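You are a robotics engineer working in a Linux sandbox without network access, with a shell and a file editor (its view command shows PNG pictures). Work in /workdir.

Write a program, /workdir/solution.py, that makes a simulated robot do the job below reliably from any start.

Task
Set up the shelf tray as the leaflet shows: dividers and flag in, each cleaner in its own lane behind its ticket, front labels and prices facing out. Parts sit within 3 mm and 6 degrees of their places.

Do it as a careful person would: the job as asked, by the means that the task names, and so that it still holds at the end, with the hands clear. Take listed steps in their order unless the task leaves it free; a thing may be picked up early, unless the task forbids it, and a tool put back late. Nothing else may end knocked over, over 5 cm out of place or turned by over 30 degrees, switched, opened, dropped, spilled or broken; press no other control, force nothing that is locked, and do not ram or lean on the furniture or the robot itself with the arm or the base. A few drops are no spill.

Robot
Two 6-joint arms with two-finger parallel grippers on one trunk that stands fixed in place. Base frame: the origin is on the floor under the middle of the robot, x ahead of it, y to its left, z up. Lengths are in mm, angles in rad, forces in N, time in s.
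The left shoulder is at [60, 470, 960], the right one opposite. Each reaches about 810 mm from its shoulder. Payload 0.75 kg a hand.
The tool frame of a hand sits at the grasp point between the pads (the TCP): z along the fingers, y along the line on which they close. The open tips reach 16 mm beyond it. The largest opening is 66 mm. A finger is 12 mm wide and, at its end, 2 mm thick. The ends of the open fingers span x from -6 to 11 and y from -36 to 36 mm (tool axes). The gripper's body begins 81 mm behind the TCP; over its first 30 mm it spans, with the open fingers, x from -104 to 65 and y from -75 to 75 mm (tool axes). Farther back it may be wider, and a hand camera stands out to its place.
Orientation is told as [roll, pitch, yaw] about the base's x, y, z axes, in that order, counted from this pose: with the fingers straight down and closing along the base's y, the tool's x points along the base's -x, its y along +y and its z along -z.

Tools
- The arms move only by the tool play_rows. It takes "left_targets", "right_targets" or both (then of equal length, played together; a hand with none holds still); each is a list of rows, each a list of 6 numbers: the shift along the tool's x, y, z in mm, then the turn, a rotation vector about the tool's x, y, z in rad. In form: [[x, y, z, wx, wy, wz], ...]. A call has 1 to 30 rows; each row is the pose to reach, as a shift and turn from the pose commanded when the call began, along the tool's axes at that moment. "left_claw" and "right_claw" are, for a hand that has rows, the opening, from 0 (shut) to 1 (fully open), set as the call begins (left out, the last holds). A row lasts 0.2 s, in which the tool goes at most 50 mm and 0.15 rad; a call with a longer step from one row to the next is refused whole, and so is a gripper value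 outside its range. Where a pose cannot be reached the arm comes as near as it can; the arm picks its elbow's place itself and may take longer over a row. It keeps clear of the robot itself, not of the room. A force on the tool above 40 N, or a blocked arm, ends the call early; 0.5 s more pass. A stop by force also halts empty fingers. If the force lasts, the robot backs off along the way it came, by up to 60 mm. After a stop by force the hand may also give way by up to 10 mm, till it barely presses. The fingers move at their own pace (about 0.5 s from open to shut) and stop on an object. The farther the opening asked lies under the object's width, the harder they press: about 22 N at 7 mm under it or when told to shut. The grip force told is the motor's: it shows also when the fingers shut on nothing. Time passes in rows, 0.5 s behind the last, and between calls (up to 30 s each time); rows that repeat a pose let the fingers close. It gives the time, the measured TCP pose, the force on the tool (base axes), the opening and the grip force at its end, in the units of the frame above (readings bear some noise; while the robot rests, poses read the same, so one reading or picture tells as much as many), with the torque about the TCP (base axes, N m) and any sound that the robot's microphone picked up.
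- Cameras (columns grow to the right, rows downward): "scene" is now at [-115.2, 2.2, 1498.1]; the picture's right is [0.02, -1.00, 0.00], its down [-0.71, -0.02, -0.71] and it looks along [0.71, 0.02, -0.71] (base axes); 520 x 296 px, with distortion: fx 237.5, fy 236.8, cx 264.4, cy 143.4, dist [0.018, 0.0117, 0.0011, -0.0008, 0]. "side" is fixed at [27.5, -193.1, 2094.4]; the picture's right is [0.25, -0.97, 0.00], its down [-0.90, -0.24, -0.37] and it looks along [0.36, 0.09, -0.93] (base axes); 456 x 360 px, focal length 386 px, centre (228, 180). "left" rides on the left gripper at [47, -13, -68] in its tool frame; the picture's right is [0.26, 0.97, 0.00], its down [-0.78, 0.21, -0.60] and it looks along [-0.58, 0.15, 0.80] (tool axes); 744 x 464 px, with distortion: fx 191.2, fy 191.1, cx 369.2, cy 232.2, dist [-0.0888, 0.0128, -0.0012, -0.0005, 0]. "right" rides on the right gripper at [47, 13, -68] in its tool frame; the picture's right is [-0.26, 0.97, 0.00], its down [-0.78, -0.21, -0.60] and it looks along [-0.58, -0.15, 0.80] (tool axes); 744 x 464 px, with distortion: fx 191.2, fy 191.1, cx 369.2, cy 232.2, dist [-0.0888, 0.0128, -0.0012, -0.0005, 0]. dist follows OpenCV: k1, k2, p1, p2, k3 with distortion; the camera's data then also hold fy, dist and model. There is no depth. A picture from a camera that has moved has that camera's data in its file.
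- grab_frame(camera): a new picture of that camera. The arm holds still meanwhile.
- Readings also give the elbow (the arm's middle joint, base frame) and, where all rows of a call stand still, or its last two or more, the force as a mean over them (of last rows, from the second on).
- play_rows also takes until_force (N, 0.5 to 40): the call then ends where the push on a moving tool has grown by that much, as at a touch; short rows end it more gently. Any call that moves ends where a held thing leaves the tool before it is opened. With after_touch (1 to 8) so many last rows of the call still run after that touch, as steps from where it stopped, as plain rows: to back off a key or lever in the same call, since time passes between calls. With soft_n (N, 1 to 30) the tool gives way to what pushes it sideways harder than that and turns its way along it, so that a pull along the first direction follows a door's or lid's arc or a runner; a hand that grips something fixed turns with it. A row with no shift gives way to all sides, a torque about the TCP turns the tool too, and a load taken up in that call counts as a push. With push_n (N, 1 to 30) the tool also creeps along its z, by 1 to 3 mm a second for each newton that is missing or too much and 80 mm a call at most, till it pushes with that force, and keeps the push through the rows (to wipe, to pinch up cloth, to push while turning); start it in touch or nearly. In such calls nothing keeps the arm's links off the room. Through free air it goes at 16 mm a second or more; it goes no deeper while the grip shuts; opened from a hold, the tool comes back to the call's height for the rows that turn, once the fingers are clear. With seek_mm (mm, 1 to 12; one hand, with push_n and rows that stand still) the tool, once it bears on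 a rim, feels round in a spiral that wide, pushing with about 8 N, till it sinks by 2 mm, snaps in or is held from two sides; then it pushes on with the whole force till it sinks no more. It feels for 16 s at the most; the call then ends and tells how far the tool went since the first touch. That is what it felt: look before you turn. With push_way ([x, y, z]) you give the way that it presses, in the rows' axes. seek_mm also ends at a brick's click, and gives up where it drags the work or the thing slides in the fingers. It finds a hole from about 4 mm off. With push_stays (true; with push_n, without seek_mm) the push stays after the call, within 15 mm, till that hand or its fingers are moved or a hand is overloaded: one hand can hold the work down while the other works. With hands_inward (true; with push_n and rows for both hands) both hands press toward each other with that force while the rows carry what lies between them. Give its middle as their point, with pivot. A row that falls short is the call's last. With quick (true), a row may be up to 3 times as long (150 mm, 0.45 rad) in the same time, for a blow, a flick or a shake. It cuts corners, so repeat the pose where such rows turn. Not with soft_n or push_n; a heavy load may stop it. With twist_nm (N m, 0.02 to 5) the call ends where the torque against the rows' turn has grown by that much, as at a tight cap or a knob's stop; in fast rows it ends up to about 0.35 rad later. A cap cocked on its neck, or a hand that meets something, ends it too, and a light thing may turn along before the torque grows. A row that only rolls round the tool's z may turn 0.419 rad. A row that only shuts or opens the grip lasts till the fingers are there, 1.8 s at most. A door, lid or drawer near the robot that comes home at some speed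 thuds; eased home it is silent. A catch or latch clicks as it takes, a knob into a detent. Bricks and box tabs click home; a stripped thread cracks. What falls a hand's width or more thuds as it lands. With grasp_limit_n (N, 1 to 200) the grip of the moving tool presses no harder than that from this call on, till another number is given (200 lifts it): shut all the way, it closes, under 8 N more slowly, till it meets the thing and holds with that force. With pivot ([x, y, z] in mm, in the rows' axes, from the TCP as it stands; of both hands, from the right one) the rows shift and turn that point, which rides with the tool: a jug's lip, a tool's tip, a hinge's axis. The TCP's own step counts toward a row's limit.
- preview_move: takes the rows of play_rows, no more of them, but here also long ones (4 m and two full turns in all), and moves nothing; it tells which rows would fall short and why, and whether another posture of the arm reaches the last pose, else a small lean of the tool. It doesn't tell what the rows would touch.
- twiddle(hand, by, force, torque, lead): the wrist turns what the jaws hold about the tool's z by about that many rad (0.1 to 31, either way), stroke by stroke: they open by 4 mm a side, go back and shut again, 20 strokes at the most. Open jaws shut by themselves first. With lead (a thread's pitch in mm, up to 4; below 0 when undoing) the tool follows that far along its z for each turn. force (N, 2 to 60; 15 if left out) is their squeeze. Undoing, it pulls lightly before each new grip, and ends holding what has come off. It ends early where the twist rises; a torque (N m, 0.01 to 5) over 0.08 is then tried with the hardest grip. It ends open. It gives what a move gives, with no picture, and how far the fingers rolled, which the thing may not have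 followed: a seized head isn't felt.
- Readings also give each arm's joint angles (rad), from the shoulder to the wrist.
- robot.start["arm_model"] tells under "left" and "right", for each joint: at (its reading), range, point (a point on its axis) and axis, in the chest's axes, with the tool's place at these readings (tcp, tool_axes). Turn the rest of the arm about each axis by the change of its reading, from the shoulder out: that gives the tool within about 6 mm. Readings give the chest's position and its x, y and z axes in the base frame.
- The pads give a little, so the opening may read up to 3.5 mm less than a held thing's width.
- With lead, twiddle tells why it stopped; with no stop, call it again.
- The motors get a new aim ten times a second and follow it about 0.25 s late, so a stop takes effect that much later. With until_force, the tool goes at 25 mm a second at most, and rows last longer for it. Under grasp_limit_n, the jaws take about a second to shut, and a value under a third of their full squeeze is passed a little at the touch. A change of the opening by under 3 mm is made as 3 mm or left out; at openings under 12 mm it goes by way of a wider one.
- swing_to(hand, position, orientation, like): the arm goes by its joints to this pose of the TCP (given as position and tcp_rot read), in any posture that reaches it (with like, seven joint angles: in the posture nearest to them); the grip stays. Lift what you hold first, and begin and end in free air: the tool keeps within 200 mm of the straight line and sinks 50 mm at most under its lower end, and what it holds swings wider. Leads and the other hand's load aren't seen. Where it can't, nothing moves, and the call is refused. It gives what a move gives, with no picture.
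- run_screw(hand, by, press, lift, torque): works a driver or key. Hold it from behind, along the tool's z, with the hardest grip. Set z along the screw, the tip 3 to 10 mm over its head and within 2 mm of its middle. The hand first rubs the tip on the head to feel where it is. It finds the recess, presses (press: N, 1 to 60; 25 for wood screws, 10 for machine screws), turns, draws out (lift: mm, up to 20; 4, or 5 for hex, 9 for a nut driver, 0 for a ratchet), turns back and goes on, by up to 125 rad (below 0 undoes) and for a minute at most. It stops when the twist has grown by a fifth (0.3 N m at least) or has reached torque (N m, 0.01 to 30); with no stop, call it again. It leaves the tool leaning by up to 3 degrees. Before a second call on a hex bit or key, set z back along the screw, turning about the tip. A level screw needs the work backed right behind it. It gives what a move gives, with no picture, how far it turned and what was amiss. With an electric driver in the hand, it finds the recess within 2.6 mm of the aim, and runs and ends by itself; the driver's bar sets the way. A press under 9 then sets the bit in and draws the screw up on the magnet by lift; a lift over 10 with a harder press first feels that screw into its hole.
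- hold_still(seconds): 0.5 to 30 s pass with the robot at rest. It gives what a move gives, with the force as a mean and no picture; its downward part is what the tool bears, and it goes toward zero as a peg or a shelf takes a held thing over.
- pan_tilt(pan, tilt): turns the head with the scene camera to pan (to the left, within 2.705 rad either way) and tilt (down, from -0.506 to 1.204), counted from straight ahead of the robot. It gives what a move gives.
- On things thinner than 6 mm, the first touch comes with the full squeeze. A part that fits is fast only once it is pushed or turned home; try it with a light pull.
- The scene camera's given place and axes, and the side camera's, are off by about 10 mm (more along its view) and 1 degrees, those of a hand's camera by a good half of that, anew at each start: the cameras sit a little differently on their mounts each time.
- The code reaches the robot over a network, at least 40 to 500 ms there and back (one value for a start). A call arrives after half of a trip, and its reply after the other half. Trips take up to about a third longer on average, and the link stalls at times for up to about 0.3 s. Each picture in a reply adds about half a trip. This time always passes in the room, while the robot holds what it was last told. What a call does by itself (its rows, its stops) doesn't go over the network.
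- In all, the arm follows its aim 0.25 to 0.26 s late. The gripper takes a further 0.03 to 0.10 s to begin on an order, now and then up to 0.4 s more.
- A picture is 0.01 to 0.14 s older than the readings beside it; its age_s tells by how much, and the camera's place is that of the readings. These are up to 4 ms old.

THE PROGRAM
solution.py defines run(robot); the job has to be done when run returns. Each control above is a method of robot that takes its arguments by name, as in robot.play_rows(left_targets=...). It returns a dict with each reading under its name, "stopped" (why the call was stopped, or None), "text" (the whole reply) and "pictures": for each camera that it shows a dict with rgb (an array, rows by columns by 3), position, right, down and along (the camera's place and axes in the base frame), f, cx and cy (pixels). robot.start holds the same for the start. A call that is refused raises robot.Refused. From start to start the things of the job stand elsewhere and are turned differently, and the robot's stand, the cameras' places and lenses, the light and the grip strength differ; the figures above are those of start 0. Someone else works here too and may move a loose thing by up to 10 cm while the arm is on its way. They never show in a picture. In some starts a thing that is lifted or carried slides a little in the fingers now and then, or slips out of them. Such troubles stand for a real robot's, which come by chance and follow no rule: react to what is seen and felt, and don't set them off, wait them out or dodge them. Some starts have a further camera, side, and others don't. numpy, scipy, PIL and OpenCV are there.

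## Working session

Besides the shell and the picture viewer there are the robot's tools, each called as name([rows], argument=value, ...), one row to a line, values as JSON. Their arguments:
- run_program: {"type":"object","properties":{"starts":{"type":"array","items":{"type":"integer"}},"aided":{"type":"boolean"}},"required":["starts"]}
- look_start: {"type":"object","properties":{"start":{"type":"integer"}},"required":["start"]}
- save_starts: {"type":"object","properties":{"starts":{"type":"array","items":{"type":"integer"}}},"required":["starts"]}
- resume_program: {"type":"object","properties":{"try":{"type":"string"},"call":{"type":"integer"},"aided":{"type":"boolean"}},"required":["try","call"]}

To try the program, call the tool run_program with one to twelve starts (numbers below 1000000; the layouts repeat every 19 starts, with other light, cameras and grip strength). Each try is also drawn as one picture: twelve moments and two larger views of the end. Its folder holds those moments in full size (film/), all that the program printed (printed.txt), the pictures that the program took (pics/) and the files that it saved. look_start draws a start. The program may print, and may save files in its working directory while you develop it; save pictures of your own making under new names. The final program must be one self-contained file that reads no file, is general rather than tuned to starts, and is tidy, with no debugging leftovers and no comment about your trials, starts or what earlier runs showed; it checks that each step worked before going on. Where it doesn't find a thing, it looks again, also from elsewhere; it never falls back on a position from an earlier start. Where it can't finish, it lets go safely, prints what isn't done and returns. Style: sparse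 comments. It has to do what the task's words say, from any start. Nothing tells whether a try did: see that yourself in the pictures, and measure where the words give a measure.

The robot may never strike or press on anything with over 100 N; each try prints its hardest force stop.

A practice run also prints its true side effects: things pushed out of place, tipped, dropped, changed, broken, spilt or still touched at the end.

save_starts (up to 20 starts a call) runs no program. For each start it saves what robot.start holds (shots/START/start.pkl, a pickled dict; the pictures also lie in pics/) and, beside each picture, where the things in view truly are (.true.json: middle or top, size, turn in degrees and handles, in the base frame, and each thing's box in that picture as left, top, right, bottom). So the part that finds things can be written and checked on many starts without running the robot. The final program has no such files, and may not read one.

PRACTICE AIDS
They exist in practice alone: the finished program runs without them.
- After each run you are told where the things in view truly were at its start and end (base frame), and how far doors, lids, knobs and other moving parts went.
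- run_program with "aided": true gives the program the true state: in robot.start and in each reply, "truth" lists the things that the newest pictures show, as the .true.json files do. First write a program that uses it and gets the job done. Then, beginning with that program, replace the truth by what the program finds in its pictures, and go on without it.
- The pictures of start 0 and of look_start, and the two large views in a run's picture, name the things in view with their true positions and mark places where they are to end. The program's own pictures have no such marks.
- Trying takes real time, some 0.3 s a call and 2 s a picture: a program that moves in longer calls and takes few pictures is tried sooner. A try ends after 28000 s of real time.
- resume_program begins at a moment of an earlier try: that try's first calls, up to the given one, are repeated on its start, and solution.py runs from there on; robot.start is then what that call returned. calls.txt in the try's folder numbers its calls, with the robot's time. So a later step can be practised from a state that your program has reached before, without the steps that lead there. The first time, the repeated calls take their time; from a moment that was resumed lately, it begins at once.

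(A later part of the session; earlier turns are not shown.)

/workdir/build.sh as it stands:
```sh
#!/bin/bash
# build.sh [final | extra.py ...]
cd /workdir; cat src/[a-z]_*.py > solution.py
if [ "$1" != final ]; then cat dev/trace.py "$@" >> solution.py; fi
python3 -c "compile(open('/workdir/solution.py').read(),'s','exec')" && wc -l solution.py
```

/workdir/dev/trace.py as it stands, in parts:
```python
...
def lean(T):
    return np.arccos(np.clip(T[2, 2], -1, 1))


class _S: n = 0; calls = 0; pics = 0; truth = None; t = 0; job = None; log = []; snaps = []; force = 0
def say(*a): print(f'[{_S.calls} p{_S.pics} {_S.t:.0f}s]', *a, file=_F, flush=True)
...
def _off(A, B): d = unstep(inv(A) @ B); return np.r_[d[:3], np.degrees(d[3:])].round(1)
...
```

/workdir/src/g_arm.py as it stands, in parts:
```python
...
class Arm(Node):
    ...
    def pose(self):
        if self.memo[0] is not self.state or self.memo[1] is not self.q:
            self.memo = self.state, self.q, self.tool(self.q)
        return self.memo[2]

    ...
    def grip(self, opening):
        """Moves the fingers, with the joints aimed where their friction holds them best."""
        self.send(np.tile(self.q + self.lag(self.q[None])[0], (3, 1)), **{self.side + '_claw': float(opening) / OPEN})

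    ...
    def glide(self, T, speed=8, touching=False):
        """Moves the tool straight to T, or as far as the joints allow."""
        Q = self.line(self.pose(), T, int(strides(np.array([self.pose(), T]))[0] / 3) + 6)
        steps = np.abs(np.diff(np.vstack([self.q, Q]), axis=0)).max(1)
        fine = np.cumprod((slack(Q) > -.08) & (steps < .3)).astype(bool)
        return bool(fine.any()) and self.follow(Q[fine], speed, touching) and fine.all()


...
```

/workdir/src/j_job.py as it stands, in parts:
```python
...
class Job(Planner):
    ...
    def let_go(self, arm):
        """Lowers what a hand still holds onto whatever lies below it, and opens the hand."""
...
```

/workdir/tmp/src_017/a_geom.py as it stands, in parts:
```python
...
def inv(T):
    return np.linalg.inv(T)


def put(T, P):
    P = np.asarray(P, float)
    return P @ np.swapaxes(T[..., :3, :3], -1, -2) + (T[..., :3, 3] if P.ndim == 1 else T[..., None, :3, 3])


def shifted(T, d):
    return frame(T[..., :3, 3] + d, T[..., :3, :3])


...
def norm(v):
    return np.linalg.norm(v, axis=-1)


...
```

```bash
cd /workdir && cat > tmp/exp3.py <<'EOF'

# ---- experiment: deliberate drops shortly after the lift, to exercise the recovery
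_rng = np.random.default_rng(int(_time.time() * 1e6) % 2**31)
_lift = Job.lift
def _lift2(s, arm, part, anchor):
    _lift(s, arm, part, anchor)
    n = getattr(part, 'drops', 0)
    if _rng.random() < (.4 if part.kind == 'bottle' else .08 if part.kind != 'flag' else 0) and n < 1 and _S.t < 1900:
        part.drops = n + 1
        if part.kind == 'bottle' and anchor is s.carton:
            arm.glide(shifted(arm.pose(), np.r_[_rng.uniform(-6, 2), _rng.uniform(-3, 3), _rng.uniform(0, 22)]), 9, True)
        say(' DROP', part.name, anchor.name, (inv(anchor.pose()) @ part.pose())[:3, 3], _off(anchor.pose(), part.pose())[3:])
        arm.grip(part.width + 12); arm.grip(0)
Job.lift = _lift2
_find = Job.find
def _find2(s, part, doubted=False):
    try: _find(s, part, doubted)
    finally:
        key = part.name.split()[0]; m = put(part.pose(), part.shape.middle)
        t = min([t for t in _S.truth if key in t['name']], key=lambda t: norm(t['centre'] - m), default=None)
        say(' FOUND', part.name, 'bel', m, round(np.degrees(lean(part.pose()))), 'true', t and (t['centre'], t['tilt'], t['yaw']))
Job.find = _find2
_bring = Job.bring
def _bring2(s, part, goal):
    try: _bring(s, part, goal)
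    except Stuck as e:
        say(' SKIP', e)
        for arm in s.arms:
            if arm.held: s.let_go(arm)
Job.bring = _bring2
EOF
./build.sh tmp/exp3.py && cat dev/e.sh && cat dev/score.py | head -50
```

```text
2101 solution.py
#!/bin/bash
# e.sh RUN [extra pattern]: main events
grep -E "PLAN|pick False|lower False|FIND|OVERV|LETGO|REVIEW|!!|NOGO|NOVIEW${2:+|$2}" /workdir/runs/$1/trace.txt | sed -E 's/ +/ /g; s/\[ /[/g; s/ [0-9]+s\]/]/; s/\. / /g; s/\.\]/]/g; s/true-bel.*//' | cut -c1-${W:-130}
import sys,glob,re,pickle,os
import numpy as np
L=(121.3,43.2,-43.7,-129.)
G={'divider':[(0,y,921) for y in (79.2,7.2,-95)],'teal':[(-80.6,L[0],913)],'yellow':[(-80.6,L[1],913)],'purple':[(-80.6,L[2],913)],'green':[(-80.6,L[3],913)],'flag':[(82,0,1005)],
   'toilet':[(21,L[0],967),(-34,L[0],967)],'bathroom':[(20.5,L[1],978),(-34.5,L[1],978)],'floor':[(24,L[2],981),(-33,L[2],981)],'bleach':[(30.5,L[3],964),(-30,L[3],964)]}
def score(T):
    t=[x for x in T if 'tray' in x['name']][0]; a=np.radians(t['yaw']+90); R=np.array([[np.cos(a),np.sin(a)],[-np.sin(a),np.cos(a)]]); out=[]
    for x in T:
        k=[k for k in G if k in x['name']]
        if not k: continue
        p=np.r_[R@(np.array(x['centre'][:2])-t['centre'][:2]),x['centre'][2]]; g=min(G[k[0]],key=lambda g:np.linalg.norm(p-g)); e=p-g; y=(x['yaw']-t['yaw']+180)%360-180
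        bad=np.linalg.norm(e)>2.6 or abs(y)>4 or x.get('tilt',0)>3
        out.append((bad,f"{k[0][:4]}{'B' if g[0]>10 else 'F' if -40<g[0]<0 else ''}({e[0]:.0f},{e[1]:.0f},{e[2]:.0f};{y:.0f})"+'!!'*int(bad)))
    return out
if __name__=='__main__':
  for d in sorted(glob.glob(f'/workdir/runs/{sys.argv[1]}*')):
    s=open(d+'/trace.txt').read(); c=lambda p:len(re.findall(p,s))
    print(os.path.basename(d),re.findall(r'.*END cpu \d+|.*$',s.strip())[0][:34],{k:c(p) for k,p in dict(hops='PLAN',pickF='pick False',lowerF='lower False',inspF='inspect False',find='FIND',nogo='NOGO',noview='NOVIEW',fitF='FAIL',short='SHORT',jump='JUMP',odd='!!',over='OVERVIEW').items() if c(p)})
    m=re.search(r'TRUTH (.*)',s)
    T=eval(m.group(1)) if m else None
    if T: print('   ',' '.join(o for b,o in score(T) if b or len(sys.argv)>2))
```

run_program(starts=[133,134,135,136,137,138,139,140,141,142,143,144], aided=true)

```text
start 133: the program ran to its end; ended at 2049 s after 1066 calls; force stops 0; side effects: none; picture: runs/018_start133/film.png
truly, at the start (base frame, mm): shelf tray middle [494.0, -1.0, 904.0], turned -87.0 degrees; lane divider middle [490.0, 298.0, 916.0], turned -90.0 degrees; lane divider middle [490.0, 258.0, 916.0], turned -90.0 degrees; lane divider middle [490.0, 218.0, 916.0], turned -90.0 degrees; teal price ticket middle [481.0, 355.0, 909.0], turned -90.0 degrees; yellow price ticket middle [436.0, 426.0, 909.0], turned -90.0 degrees; purple price ticket middle [436.0, 355.0, 909.0], turned -90.0 degrees; green price ticket middle [481.0, 426.0, 909.0], turned -90.0 degrees; offer flag middle [541.0, 416.0, 1001.0], turned -90.0 degrees; small bathroom cleaner bottle middle [450.0, -276.0, 969.0], turned -76.0 degrees; small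 floor cleaner jug middle [464.0, -369.0, 973.0], turned -87.0 degrees; small bleach bottle middle [476.0, -459.0, 956.0], turned -12.0 degrees; small toilet cleaner bottle middle [488.0, -534.0, 959.0], turned -106.0 degrees; small toilet cleaner bottle middle [536.0, -268.0, 959.0], turned 90.0 degrees; small bleach bottle middle [548.0, -352.0, 956.0], turned -122.0 degrees; small bathroom cleaner bottle middle [558.0, -422.0, 969.0], turned -2.0 degrees
truly, at the end (base frame, mm): shelf tray middle [494.0, -1.0, 904.0], turned -87.0 degrees; lane divider middle [490.0, 78.0, 921.0], turned -87.0 degrees; lane divider middle [494.0, 6.0, 921.0], turned -87.0 degrees; lane divider middle [498.0, -95.0, 921.0], turned -87.0 degrees; teal price ticket middle [407.0, 117.0, 913.0], turned -87.0 degrees; yellow price ticket middle [412.0, 38.0, 913.0], turned -87.0 degrees; purple price ticket middle [415.0, -49.0, 913.0], turned -87.0 degrees; green price ticket middle [420.0, -134.0, 913.0], turned -87.0 degrees; offer flag middle [575.0, 3.0, 1005.0], turned -87.0 degrees; small bathroom cleaner bottle middle [512.0, 43.0, 978.0], turned -87.0 degrees; small floor cleaner jug middle [521.0, -42.0, 981.0], turned -86.0 degrees; small bleach bottle middle [531.0, -128.0, 964.0], turned -88.0 degrees; small toilet cleaner bottle middle [509.0, 122.0, 967.0], turned -87.0 degrees; small toilet cleaner bottle middle [455.0, 118.0, 967.0], turned -87.0 degrees; small bleach bottle middle [472.0, -131.0, 964.0], turned -89.0 degrees; small bathroom cleaner bottle middle [457.0, 40.0, 978.0], turned -87.0 degrees
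The tray is set up.

start 134: the program ran to its end; ended at 2146 s after 943 calls; force stops 0; side effects: none; picture: runs/018_start134/film.png
truly, at the start (base frame, mm): shelf tray middle [501.0, 55.0, 904.0], turned -91.0 degrees; lane divider middle [485.0, 351.0, 916.0], turned -89.0 degrees; lane divider middle [486.0, 311.0, 916.0], turned -89.0 degrees; lane divider middle [487.0, 271.0, 916.0], turned -89.0 degrees; teal price ticket middle [473.0, 408.0, 909.0], turned -89.0 degrees; yellow price ticket middle [427.0, 478.0, 909.0], turned -89.0 degrees; purple price ticket middle [428.0, 407.0, 909.0], turned -89.0 degrees; green price ticket middle [472.0, 479.0, 909.0], turned -89.0 degrees; offer flag middle [532.0, 470.0, 1001.0], turned -89.0 degrees; small bathroom cleaner bottle middle [494.0, -215.0, 969.0], turned -95.0 degrees; small floor cleaner jug middle [475.0, -307.0, 973.0], turned -106.0 degrees; small bleach bottle middle [458.0, -396.0, 956.0], turned -31.0 degrees; small toilet cleaner bottle middle [444.0, -471.0, 959.0], turned -125.0 degrees; small toilet cleaner bottle middle [577.0, -235.0, 959.0], turned 71.0 degrees; small bleach bottle middle [561.0, -319.0, 956.0], turned -141.0 degrees; small bathroom cleaner bottle middle [547.0, -388.0, 969.0], turned -21.0 degrees
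truly, at the end (base frame, mm): shelf tray middle [501.0, 55.0, 904.0], turned -91.0 degrees; lane divider middle [503.0, 134.0, 921.0], turned -90.0 degrees; lane divider middle [501.0, 62.0, 921.0], turned -90.0 degrees; lane divider middle [501.0, -40.0, 921.0], turned -91.0 degrees; teal price ticket middle [422.0, 177.0, 913.0], turned -91.0 degrees; yellow price ticket middle [421.0, 100.0, 913.0], turned -91.0 degrees; purple price ticket middle [420.0, 11.0, 913.0], turned -91.0 degrees; green price ticket middle [420.0, -73.0, 913.0], turned -91.0 degrees; offer flag middle [583.0, 54.0, 1005.0], turned -91.0 degrees; small bathroom cleaner bottle middle [521.0, 99.0, 978.0], turned -90.0 degrees; small floor cleaner jug middle [524.0, 11.0, 981.0], turned -90.0 degrees; small bleach bottle middle [531.0, -74.0, 964.0], turned -93.0 degrees; small toilet cleaner bottle middle [524.0, 177.0, 967.0], turned -89.0 degrees; small toilet cleaner bottle middle [468.0, 177.0, 967.0], turned -90.0 degrees; small bleach bottle middle [470.0, -74.0, 964.0], turned -91.0 degrees; small bathroom cleaner bottle middle [465.0, 97.0, 978.0], turned -94.0 degrees
The tray is set up.

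start 135: the program ran to its end; ended at 1845 s after 928 calls; force stops 0; side effects: none; picture: runs/018_start135/film.png
truly, at the start (base frame, mm): shelf tray middle [450.0, 142.0, 904.0], turned -90.0 degrees; lane divider middle [435.0, 450.0, 916.0], turned -90.0 degrees; lane divider middle [435.0, 410.0, 916.0], turned -90.0 degrees; lane divider middle [435.0, 370.0, 916.0], turned -90.0 degrees; teal price ticket middle [425.0, 507.0, 909.0], turned -90.0 degrees; yellow price ticket middle [380.0, 578.0, 909.0], turned -90.0 degrees; purple price ticket middle [380.0, 507.0, 909.0], turned -90.0 degrees; green price ticket middle [425.0, 578.0, 909.0], turned -90.0 degrees; offer flag middle [485.0, 568.0, 1001.0], turned -90.0 degrees; small bathroom cleaner bottle middle [425.0, -115.0, 969.0], turned -84.0 degrees; small floor cleaner jug middle [425.0, -209.0, 973.0], turned -95.0 degrees; small bleach bottle middle [424.0, -300.0, 956.0], turned -20.0 degrees; small toilet cleaner bottle middle [425.0, -376.0, 959.0], turned -114.0 degrees; small toilet cleaner bottle middle [511.0, -119.0, 959.0], turned 82.0 degrees; small bleach bottle middle [511.0, -204.0, 956.0], turned -130.0 degrees; small bathroom cleaner bottle middle [510.0, -275.0, 969.0], turned -10.0 degrees
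truly, at the end (base frame, mm): shelf tray middle [450.0, 142.0, 904.0], turned -90.0 degrees; lane divider middle [451.0, 221.0, 921.0], turned -90.0 degrees; lane divider middle [451.0, 149.0, 921.0], turned -90.0 degrees; lane divider middle [450.0, 47.0, 921.0], turned -90.0 degrees; teal price ticket middle [369.0, 263.0, 913.0], turned -90.0 degrees; yellow price ticket middle [370.0, 185.0, 913.0], turned -90.0 degrees; purple price ticket middle [370.0, 98.0, 913.0], turned -90.0 degrees; green price ticket middle [370.0, 12.0, 913.0], turned -90.0 degrees; offer flag middle [531.0, 142.0, 1005.0], turned -90.0 degrees; small bathroom cleaner bottle middle [471.0, 186.0, 978.0], turned -90.0 degrees; small floor cleaner jug middle [476.0, 99.0, 981.0], turned -88.0 degrees; small bleach bottle middle [481.0, 13.0, 964.0], turned -90.0 degrees; small toilet cleaner bottle middle [472.0, 263.0, 967.0], turned -89.0 degrees; small toilet cleaner bottle middle [415.0, 263.0, 967.0], turned -90.0 degrees; small bleach bottle middle [421.0, 13.0, 964.0], turned -90.0 degrees; small bathroom cleaner bottle middle [416.0, 184.0, 978.0], turned -89.0 degrees
The tray is set up.

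start 136: the program ran to its end; ended at 1787 s after 875 calls; force stops 0; side effects: none; picture: runs/018_start136/film.png
truly, at the start (base frame, mm): shelf tray middle [471.0, -23.0, 904.0], turned -94.0 degrees; lane divider middle [435.0, 300.0, 916.0], turned -90.0 degrees; lane divider middle [435.0, 260.0, 916.0], turned -90.0 degrees; lane divider middle [435.0, 220.0, 916.0], turned -90.0 degrees; teal price ticket middle [425.0, 357.0, 909.0], turned -90.0 degrees; yellow price ticket middle [380.0, 428.0, 909.0], turned -90.0 degrees; purple price ticket middle [380.0, 357.0, 909.0], turned -90.0 degrees; green price ticket middle [425.0, 428.0, 909.0], turned -90.0 degrees; offer flag middle [485.0, 418.0, 1001.0], turned -90.0 degrees; small bathroom cleaner bottle middle [408.0, -300.0, 969.0], turned -85.0 degrees; small floor cleaner jug middle [406.0, -394.0, 973.0], turned -96.0 degrees; small bleach bottle middle [404.0, -485.0, 956.0], turned -21.0 degrees; small toilet cleaner bottle middle [403.0, -561.0, 959.0], turned -115.0 degrees; small toilet cleaner bottle middle [494.0, -306.0, 959.0], turned 81.0 degrees; small bleach bottle middle [492.0, -391.0, 956.0], turned -131.0 degrees; small bathroom cleaner bottle middle [490.0, -462.0, 969.0], turned -11.0 degrees
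truly, at the end (base frame, mm): shelf tray middle [472.0, -23.0, 904.0], turned -94.0 degrees; lane divider middle [476.0, 56.0, 921.0], turned -94.0 degrees; lane divider middle [473.0, -15.0, 921.0], turned -94.0 degrees; lane divider middle [466.0, -116.0, 921.0], turned -94.0 degrees; teal price ticket middle [399.0, 103.0, 913.0], turned -94.0 degrees; yellow price ticket middle [394.0, 27.0, 913.0], turned -94.0 degrees; purple price ticket middle [388.0, -60.0, 913.0], turned -94.0 degrees; green price ticket middle [382.0, -145.0, 913.0], turned -94.0 degrees; offer flag middle [553.0, -28.0, 1005.0], turned -94.0 degrees; small bathroom cleaner bottle middle [494.0, 20.0, 978.0], turned -95.0 degrees; small floor cleaner jug middle [492.0, -68.0, 981.0], turned -94.0 degrees; small bleach bottle middle [492.0, -153.0, 964.0], turned -95.0 degrees; small toilet cleaner bottle middle [501.0, 97.0, 967.0], turned -93.0 degrees; small toilet cleaner bottle middle [445.0, 102.0, 967.0], turned -94.0 degrees; small bleach bottle middle [433.0, -149.0, 964.0], turned -94.0 degrees; small bathroom cleaner bottle middle [441.0, 23.0, 978.0], turned -95.0 degrees
The tray is set up.

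start 137: the program ran to its end; ended at 1926 s after 969 calls; force stops 0; side effects: none; picture: runs/018_start137/film.png
truly, at the start (base frame, mm): shelf tray middle [506.0, 40.0, 904.0], turned -83.0 degrees; lane divider middle [485.0, 353.0, 916.0], turned -94.0 degrees; lane divider middle [482.0, 313.0, 916.0], turned -94.0 degrees; lane divider middle [479.0, 273.0, 916.0], turned -94.0 degrees; teal price ticket middle [479.0, 410.0, 909.0], turned -94.0 degrees; yellow price ticket middle [440.0, 484.0, 909.0], turned -94.0 degrees; purple price ticket middle [434.0, 414.0, 909.0], turned -94.0 degrees; green price ticket middle [484.0, 481.0, 909.0], turned -94.0 degrees; offer flag middle [544.0, 467.0, 1001.0], turned -94.0 degrees; small bathroom cleaner bottle middle [493.0, -208.0, 969.0], turned -91.0 degrees; small floor cleaner jug middle [481.0, -301.0, 973.0], turned -102.0 degrees; small bleach bottle middle [470.0, -392.0, 956.0], turned -27.0 degrees; small toilet cleaner bottle middle [462.0, -467.0, 959.0], turned -121.0 degrees; small toilet cleaner bottle middle [577.0, -222.0, 959.0], turned 75.0 degrees; small bleach bottle middle [567.0, -307.0, 956.0], turned -137.0 degrees; small bathroom cleaner bottle middle [559.0, -377.0, 969.0], turned -17.0 degrees
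truly, at the end (base frame, mm): shelf tray middle [506.0, 40.0, 904.0], turned -83.0 degrees; lane divider middle [496.0, 119.0, 921.0], turned -83.0 degrees; lane divider middle [505.0, 47.0, 921.0], turned -83.0 degrees; lane divider middle [518.0, -54.0, 921.0], turned -83.0 degrees; teal price ticket middle [411.0, 151.0, 913.0], turned -83.0 degrees; yellow price ticket middle [421.0, 73.0, 913.0], turned -83.0 degrees; purple price ticket middle [431.0, -13.0, 913.0], turned -83.0 degrees; green price ticket middle [441.0, -98.0, 913.0], turned -83.0 degrees; offer flag middle [589.0, 49.0, 1006.0], turned -83.0 degrees; small bathroom cleaner bottle middle [522.0, 86.0, 978.0], turned -83.0 degrees; small floor cleaner jug middle [536.0, 1.0, 981.0], turned -82.0 degrees; small bleach bottle middle [551.0, -85.0, 964.0], turned -84.0 degrees; small toilet cleaner bottle middle [513.0, 164.0, 967.0], turned -83.0 degrees; small toilet cleaner bottle middle [457.0, 157.0, 967.0], turned -83.0 degrees; small bleach bottle middle [491.0, -91.0, 964.0], turned -83.0 degrees; small bathroom cleaner bottle middle [466.0, 79.0, 978.0], turned -83.0 degrees
The tray is set up.

start 138: the program ran to its end; ended at 2701 s after 1128 calls; force stops 0; side effects: ln bleach1 is still touched; picture: runs/018_start138/film.png
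truly, at the start (base frame, mm): shelf tray middle [435.0, 37.0, 904.0], turned -88.0 degrees; lane divider middle [435.0, 362.0, 916.0], turned -92.0 degrees; lane divider middle [433.0, 322.0, 916.0], turned -92.0 degrees; lane divider middle [432.0, 282.0, 916.0], turned -92.0 degrees; teal price ticket middle [427.0, 419.0, 909.0], turned -92.0 degrees; yellow price ticket middle [384.0, 491.0, 909.0], turned -92.0 degrees; purple price ticket middle [382.0, 420.0, 909.0], turned -92.0 degrees; green price ticket middle [429.0, 490.0, 909.0], turned -92.0 degrees; offer flag middle [489.0, 478.0, 1001.0], turned -92.0 degrees; small bathroom cleaner bottle middle [412.0, -214.0, 969.0], turned -85.0 degrees; small floor cleaner jug middle [410.0, -308.0, 973.0], turned -96.0 degrees; small bleach bottle middle [408.0, -399.0, 956.0], turned -21.0 degrees; small toilet cleaner bottle middle [407.0, -475.0, 959.0], turned -115.0 degrees; small toilet cleaner bottle middle [498.0, -220.0, 959.0], turned 81.0 degrees; small bleach bottle middle [496.0, -305.0, 956.0], turned -131.0 degrees; small bathroom cleaner bottle middle [494.0, -376.0, 969.0], turned -11.0 degrees
truly, at the end (base frame, mm): shelf tray middle [435.0, 37.0, 904.0], turned -88.0 degrees; lane divider middle [433.0, 116.0, 921.0], turned -88.0 degrees; lane divider middle [435.0, 46.0, 920.0], turned -88.0 degrees; lane divider middle [439.0, -58.0, 921.0], turned -88.0 degrees; teal price ticket middle [351.0, 155.0, 913.0], turned -88.0 degrees; yellow price ticket middle [353.0, 77.0, 913.0], turned -88.0 degrees; purple price ticket middle [357.0, -9.0, 913.0], turned -88.0 degrees; green price ticket middle [360.0, -95.0, 913.0], turned -88.0 degrees; offer flag middle [517.0, 40.0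, 1005.0], turned -88.0 degrees; small bathroom cleaner bottle middle [438.0, 24.0, 967.0], turned -86.0 degrees; small floor cleaner jug middle [477.0, -4.0, 981.0], turned -87.0 degrees; small bleach bottle middle [470.0, -91.0, 964.0], turned -89.0 degrees; small toilet cleaner bottle middle [452.0, 160.0, 967.0], turned -88.0 degrees; small toilet cleaner bottle middle [394.0, -296.0, 920.0], turned -98.0 degrees; small bleach bottle middle [409.0, -93.0, 1043.0], turned -86.0 degrees; small bathroom cleaner bottle middle [399.0, 78.0, 978.0], turned -89.0 degrees
pening else {})):
       ~~~~~~~~~~^^^^^^^^^^^^^^^^^^^^^^^^^^^^^^^^^^^^^^^^^^^^^^^^^^^^^^^^^^^^^^^^^^^
  File "solution.py", line 960, in follow
    whole = whole and self.send(np.transpose([np.interp(at, run, a) for a in np.transpose(aims)]), **options)
                      ~~~~~~~~~^^^^^^^^^^^^^^^^^^^^^^^^^^^^^^^^^^^^^^^^^^^^^^^^^^^^^^^^^^^^^^^^^^^^^^^^^^^^^^
  File "solution.py", line 921, in send
    reply = self.robot.play_rows(**options)
  File "solution.py", line 1977, in call
    if _S.t > 2700: raise RuntimeError('cap')
                    ^^^^^^^^^^^^^^^^^^^^^^^^^
RuntimeError: cap

start 139: the program ran to its end; ended at 1790 s after 836 calls; force stops 0; side effects: none; picture: runs/018_start139/film.png
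truly, at the start (base frame, mm): shelf tray middle [407.0, 86.0, 904.0], turned -99.0 degrees; lane divider middle [371.0, 403.0, 916.0], turned -88.0 degrees; lane divider middle [373.0, 363.0, 916.0], turned -88.0 degrees; lane divider middle [374.0, 323.0, 916.0], turned -88.0 degrees; teal price ticket middle [359.0, 460.0, 909.0], turned -88.0 degrees; yellow price ticket middle [312.0, 529.0, 909.0], turned -88.0 degrees; purple price ticket middle [314.0, 458.0, 909.0], turned -88.0 degrees; green price ticket middle [357.0, 531.0, 909.0], turned -88.0 degrees; offer flag middle [417.0, 523.0, 1001.0], turned -88.0 degrees; small bathroom cleaner bottle middle [364.0, -161.0, 969.0], turned -83.0 degrees; small floor cleaner jug middle [366.0, -255.0, 973.0], turned -94.0 degrees; small bleach bottle middle [368.0, -346.0, 956.0], turned -19.0 degrees; small toilet cleaner bottle middle [371.0, -422.0, 959.0], turned -113.0 degrees; small toilet cleaner bottle middle [450.0, -163.0, 959.0], turned 83.0 degrees; small bleach bottle middle [452.0, -248.0, 956.0], turned -129.0 degrees; small bathroom cleaner bottle middle [454.0, -319.0, 969.0], turned -9.0 degrees
truly, at the end (base frame, mm): shelf tray middle [407.0, 86.0, 904.0], turned -99.0 degrees; lane divider middle [420.0, 163.0, 921.0], turned -99.0 degrees; lane divider middle [408.0, 93.0, 921.0], turned -99.0 degrees; lane divider middle [391.0, -8.0, 921.0], turned -99.0 degrees; teal price ticket middle [347.0, 219.0, 913.0], turned -99.0 degrees; yellow price ticket middle [335.0, 141.0, 913.0], turned -99.0 degrees; purple price ticket middle [320.0, 57.0, 913.0], turned -99.0 degrees; green price ticket middle [307.0, -29.0, 913.0], turned -99.0 degrees; offer flag middle [487.0, 72.0,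 1005.0], turned -100.0 degrees; small bathroom cleaner bottle middle [434.0, 125.0, 978.0], turned -100.0 degrees; small floor cleaner jug middle [424.0, 38.0, 981.0], turned -99.0 degrees; small bleach bottle middle [415.0, -47.0, 964.0], turned -100.0 degrees; small toilet cleaner bottle middle [447.0, 201.0, 967.0], turned -99.0 degrees; small toilet cleaner bottle middle [394.0, 211.0, 967.0], turned -99.0 degrees; small bleach bottle middle [356.0, -37.0, 964.0], turned -98.0 degrees; small bathroom cleaner bottle middle [380.0, 133.0, 978.0], turned -99.0 degrees
The tray is set up.

start 140: the program ran to its end; ended at 1522 s after 798 calls; force stops 0; side effects: none; picture: runs/018_start140/film.png
truly, at the start (base frame, mm): shelf tray middle [353.0, -21.0, 904.0], turned -93.0 degrees; lane divider middle [336.0, 308.0, 916.0], turned -83.0 degrees; lane divider middle [342.0, 268.0, 916.0], turned -83.0 degrees; lane divider middle [347.0, 229.0, 916.0], turned -83.0 degrees; teal price ticket middle [319.0, 363.0, 909.0], turned -83.0 degrees; yellow price ticket middle [265.0, 428.0, 909.0], turned -83.0 degrees; purple price ticket middle [274.0, 358.0, 909.0], turned -83.0 degrees; green price ticket middle [310.0, 434.0, 909.0], turned -83.0 degrees; offer flag middle [371.0, 432.0, 1001.0], turned -83.0 degrees; small bathroom cleaner bottle middle [340.0, -263.0, 969.0], turned -93.0 degrees; small floor cleaner jug middle [325.0, -356.0, 973.0], turned -104.0 degrees; small bleach bottle middle [311.0, -446.0, 956.0], turned -29.0 degrees; small toilet cleaner bottle middle [300.0, -521.0, 959.0], turned -123.0 degrees; small toilet cleaner bottle middle [424.0, -280.0, 959.0], turned 73.0 degrees; small bleach bottle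 middle [411.0, -364.0, 956.0], turned -139.0 degrees; small bathroom cleaner bottle middle [400.0, -434.0, 969.0], turned -19.0 degrees
truly, at the end (base frame, mm): shelf tray middle [353.0, -21.0, 904.0], turned -93.0 degrees; lane divider middle [357.0, 58.0, 921.0], turned -93.0 degrees; lane divider middle [353.0, -14.0, 921.0], turned -93.0 degrees; lane divider middle [349.0, -115.0, 921.0], turned -93.0 degrees; teal price ticket middle [278.0, 104.0, 913.0], turned -93.0 degrees; yellow price ticket middle [275.0, 25.0, 913.0], turned -93.0 degrees; purple price ticket middle [271.0, -61.0, 913.0], turned -93.0 degrees; green price ticket middle [267.0, -146.0, 913.0], turned -93.0 degrees; offer flag middle [434.0, -25.0, 1005.0], turned -94.0 degrees; small bathroom cleaner bottle middle [376.0, 21.0, 978.0], turned -93.0 degrees; small floor cleaner jug middle [375.0, -66.0, 981.0], turned -92.0 degrees; small bleach bottle middle [377.0, -151.0, 964.0], turned -93.0 degrees; small toilet cleaner bottle middle [380.0, 99.0, 967.0], turned -92.0 degrees; small toilet cleaner bottle middle [325.0, 101.0, 967.0], turned -92.0 degrees; small bleach bottle middle [317.0, -148.0, 964.0], turned -92.0 degrees; small bathroom cleaner bottle middle [320.0, 23.0, 978.0], turned -93.0 degrees
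The tray is set up.

start 141: the program ran to its end; ended at 1912 s after 708 calls; force stops 0; side effects: none; picture: runs/018_start141/film.png
truly, at the start (base frame, mm): shelf tray middle [390.0, 103.0, 904.0], turned -89.0 degrees; lane divider middle [373.0, 411.0, 916.0], turned -92.0 degrees; lane divider middle [371.0, 371.0, 916.0], turned -92.0 degrees; lane divider middle [370.0, 331.0, 916.0], turned -92.0 degrees; teal price ticket middle [365.0, 469.0, 909.0], turned -92.0 degrees; yellow price ticket middle [322.0, 541.0, 909.0], turned -92.0 degrees; purple price ticket middle [320.0, 470.0, 909.0], turned -92.0 degrees; green price ticket middle [367.0, 540.0, 909.0], turned -92.0 degrees; offer flag middle [427.0, 528.0, 1001.0], turned -92.0 degrees; small bathroom cleaner bottle middle [356.0, -169.0, 969.0], turned -79.0 degrees; small floor cleaner jug middle [363.0, -263.0, 973.0], turned -90.0 degrees; small bleach bottle middle [371.0, -353.0, 956.0], turned -15.0 degrees; small toilet cleaner bottle middle [378.0, -429.0, 959.0], turned -109.0 degrees; small toilet cleaner bottle middle [442.0, -166.0, 959.0], turned 87.0 degrees; small bleach bottle middle [449.0, -251.0, 956.0], turned -125.0 degrees; small bathroom cleaner bottle middle [455.0, -321.0, 969.0], turned -5.0 degrees
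truly, at the end (base frame, mm): shelf tray middle [390.0, 103.0, 904.0], turned -89.0 degrees; lane divider middle [388.0, 182.0, 921.0], turned -89.0 degrees; lane divider middle [390.0, 110.0, 921.0], turned -89.0 degrees; lane divider middle [390.0, 8.0, 921.0], turned -89.0 degrees; teal price ticket middle [307.0, 223.0, 913.0], turned -89.0 degrees; yellow price ticket middle [309.0, 145.0, 913.0], turned -89.0 degrees; purple price ticket middle [310.0, 58.0, 913.0], turned -89.0 degrees; green price ticket middle [311.0, -28.0, 913.0], turned -89.0 degrees; offer flag middle [472.0, 104.0, 1005.0], turned -89.0 degrees; small bathroom cleaner bottle middle [409.0, 147.0, 978.0], turned -90.0 degrees; small floor cleaner jug middle [414.0, 59.0, 981.0], turned -89.0 degrees; small bleach bottle middle [370.0, -352.0, 956.0], turned -14.0 degrees; small toilet cleaner bottle middle [430.0, -360.0, 914.0], turned 155.0 degrees; small toilet cleaner bottle middle [445.0, -141.0, 937.0], turned 81.0 degrees; small bleach bottle middle [370.0, -194.0, 906.0], turned -137.0 degrees; small bathroom cleaner bottle middle [454.0, -258.0, 917.0], turned -39.0 degrees
Not done: toilet cleaner, toilet cleaner, bathroom cleaner, bleach, bleach (the carton is not to be seen).

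start 142: the program ran to its end; ended at 2068 s after 905 calls; force stops 0; side effects: none; picture: runs/018_start142/film.png
truly, at the start (base frame, mm): shelf tray middle [415.0, 52.0, 904.0], turned -97.0 degrees; lane divider middle [373.0, 405.0, 916.0], turned -89.0 degrees; lane divider middle [373.0, 365.0, 916.0], turned -89.0 degrees; lane divider middle [374.0, 325.0, 916.0], turned -89.0 degrees; teal price ticket middle [362.0, 461.0, 909.0], turned -89.0 degrees; yellow price ticket middle [316.0, 532.0, 909.0], turned -89.0 degrees; purple price ticket middle [317.0, 461.0, 909.0], turned -89.0 degrees; green price ticket middle [361.0, 532.0, 909.0], turned -89.0 degrees; offer flag middle [421.0, 523.0, 1001.0], turned -89.0 degrees; small bathroom cleaner bottle middle [364.0, -206.0, 969.0], turned -89.0 degrees; small floor cleaner jug middle [356.0, -300.0, 973.0], turned -100.0 degrees; small bleach bottle middle [348.0, -390.0, 956.0], turned -25.0 degrees; small toilet cleaner bottle middle [342.0, -466.0, 959.0], turned -119.0 degrees; small toilet cleaner bottle middle [449.0, -217.0, 959.0], turned 77.0 degrees; small bleach bottle middle [442.0, -302.0, 956.0], turned -135.0 degrees; small bathroom cleaner bottle middle [436.0, -373.0, 969.0], turned -15.0 degrees
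truly, at the end (base frame, mm): shelf tray middle [415.0, 52.0, 904.0], turned -97.0 degrees; lane divider middle [425.0, 130.0, 921.0], turned -97.0 degrees; lane divider middle [416.0, 59.0, 921.0], turned -97.0 degrees; lane divider middle [404.0, -42.0, 921.0], turned -97.0 degrees; teal price ticket middle [350.0, 182.0, 913.0], turned -97.0 degrees; yellow price ticket middle [341.0, 104.0, 913.0], turned -97.0 degrees; purple price ticket middle [330.0, 17.0, 913.0], turned -97.0 degrees; green price ticket middle [320.0, -67.0, 913.0], turned -97.0 degrees; offer flag middle [496.0, 42.0, 1005.0], turned -97.0 degrees; small bathroom cleaner bottle middle [441.0, 91.0, 978.0], turned -97.0 degrees; small floor cleaner jug middle [435.0, 5.0, 981.0], turned -96.0 degrees; small bleach bottle middle [431.0, -80.0, 964.0], turned -98.0 degrees; small toilet cleaner bottle middle [450.0, 169.0, 967.0], turned -97.0 degrees; small toilet cleaner bottle middle [396.0, 176.0, 967.0], turned -96.0 degrees; small bleach bottle middle [370.0, -72.0, 964.0], turned -96.0 degrees; small bathroom cleaner bottle middle [387.0, 98.0, 978.0], turned -97.0 degrees
Not done: floor cleaner (the floor cleaner is not to be seen).

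start 143: the program ran to its end; ended at 1544 s after 831 calls; force stops 0; side effects: none; picture: runs/018_start143/film.png
truly, at the start (base frame, mm): shelf tray middle [361.0, 21.0, 904.0], turned -98.0 degrees; lane divider middle [339.0, 350.0, 916.0], turned -88.0 degrees; lane divider middle [341.0, 310.0, 916.0], turned -88.0 degrees; lane divider middle [342.0, 270.0, 916.0], turned -88.0 degrees; teal price ticket middle [327.0, 406.0, 909.0], turned -88.0 degrees; yellow price ticket middle [279.0, 476.0, 909.0], turned -88.0 degrees; purple price ticket middle [282.0, 405.0, 909.0], turned -88.0 degrees; green price ticket middle [324.0, 477.0, 909.0], turned -88.0 degrees; offer flag middle [384.0, 470.0, 1001.0], turned -88.0 degrees; small bathroom cleaner bottle middle [347.0, -219.0, 969.0], turned -86.0 degrees; small floor cleaner jug middle [343.0, -313.0, 973.0], turned -97.0 degrees; small bleach bottle middle [340.0, -404.0, 956.0], turned -22.0 degrees; small toilet cleaner bottle middle [338.0, -480.0, 959.0], turned -116.0 degrees; small toilet cleaner bottle middle [433.0, -227.0, 959.0], turned 80.0 degrees; small bleach bottle middle [429.0, -311.0, 956.0], turned -132.0 degrees; small bathroom cleaner bottle middle [427.0, -382.0, 969.0], turned -12.0 degrees
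truly, at the end (base frame, mm): shelf tray middle [361.0, 21.0, 904.0], turned -98.0 degrees; lane divider middle [372.0, 100.0, 921.0], turned -98.0 degrees; lane divider middle [363.0, 28.0, 921.0], turned -98.0 degrees; lane divider middle [347.0, -73.0, 921.0], turned -98.0 degrees; teal price ticket middle [298.0, 152.0, 913.0], turned -98.0 degrees; yellow price ticket middle [287.0, 75.0, 913.0], turned -98.0 degrees; purple price ticket middle [275.0, -11.0, 913.0], turned -98.0 degrees; green price ticket middle [263.0, -96.0, 913.0], turned -98.0 degrees; offer flag middle [442.0, 10.0, 1005.0], turned -98.0 degrees; small bathroom cleaner bottle middle [388.0, 61.0, 978.0], turned -98.0 degrees; small floor cleaner jug middle [379.0, -26.0, 981.0], turned -98.0 degrees; small bleach bottle middle [374.0, -110.0, 964.0], turned -100.0 degrees; small toilet cleaner bottle middle [400.0, 139.0, 967.0], turned -98.0 degrees; small toilet cleaner bottle middle [345.0, 147.0, 967.0], turned -97.0 degrees; small bleach bottle middle [314.0, -103.0, 964.0], turned -97.0 degrees; small bathroom cleaner bottle middle [332.0, 69.0, 978.0], turned -98.0 degrees
The tray is set up.

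start 144: the program ran to its end; ended at 1564 s after 757 calls; force stops 0; side effects: none; picture: runs/018_start144/film.png
truly, at the start (base frame, mm): shelf tray middle [396.0, -4.0, 904.0], turned -92.0 degrees; lane divider middle [385.0, 300.0, 916.0], turned -90.0 degrees; lane divider middle [385.0, 260.0, 916.0], turned -90.0 degrees; lane divider middle [385.0, 220.0, 916.0], turned -90.0 degrees; teal price ticket middle [375.0, 357.0, 909.0], turned -90.0 degrees; yellow price ticket middle [330.0, 428.0, 909.0], turned -90.0 degrees; purple price ticket middle [330.0, 357.0, 909.0], turned -90.0 degrees; green price ticket middle [375.0, 428.0, 909.0], turned -90.0 degrees; offer flag middle [435.0, 418.0, 1001.0], turned -90.0 degrees; small bathroom cleaner bottle middle [368.0, -295.0, 969.0], turned -88.0 degrees; small floor cleaner jug middle [361.0, -389.0, 973.0], turned -99.0 degrees; small bleach bottle middle [354.0, -480.0, 956.0], turned -24.0 degrees; small toilet cleaner bottle middle [350.0, -555.0, 959.0], turned -118.0 degrees; small toilet cleaner bottle middle [453.0, -305.0, 959.0], turned 78.0 degrees; small bleach bottle middle [447.0, -390.0, 956.0], turned -134.0 degrees; small bathroom cleaner bottle middle [442.0, -461.0, 969.0], turned -14.0 degrees
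truly, at the end (base frame, mm): shelf tray middle [396.0, -4.0, 904.0], turned -92.0 degrees; lane divider middle [399.0, 76.0, 921.0], turned -93.0 degrees; lane divider middle [396.0, 4.0, 921.0], turned -92.0 degrees; lane divider middle [392.0, -98.0, 921.0], turned -92.0 degrees; teal price ticket middle [320.0, 121.0, 913.0], turned -92.0 degrees; yellow price ticket middle [317.0, 43.0, 913.0], turned -92.0 degrees; purple price ticket middle [314.0, -43.0, 913.0], turned -92.0 degrees; green price ticket middle [310.0, -129.0, 913.0], turned -92.0 degrees; offer flag middle [478.0, -7.0, 1005.0], turned -92.0 degrees; small bathroom cleaner bottle middle [419.0, 39.0, 978.0], turned -93.0 degrees; small floor cleaner jug middle [418.0, -49.0, 981.0], turned -92.0 degrees; small bleach bottle middle [422.0, -133.0, 964.0], turned -94.0 degrees; small toilet cleaner bottle middle [422.0, 117.0, 967.0], turned -93.0 degrees; small toilet cleaner bottle middle [367.0, 119.0, 967.0], turned -92.0 degrees; small bleach bottle middle [360.0, -131.0, 964.0], turned -92.0 degrees; small bathroom cleaner bottle middle [363.0, 41.0, 978.0], turned -92.0 degrees
The tray is set up.
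```

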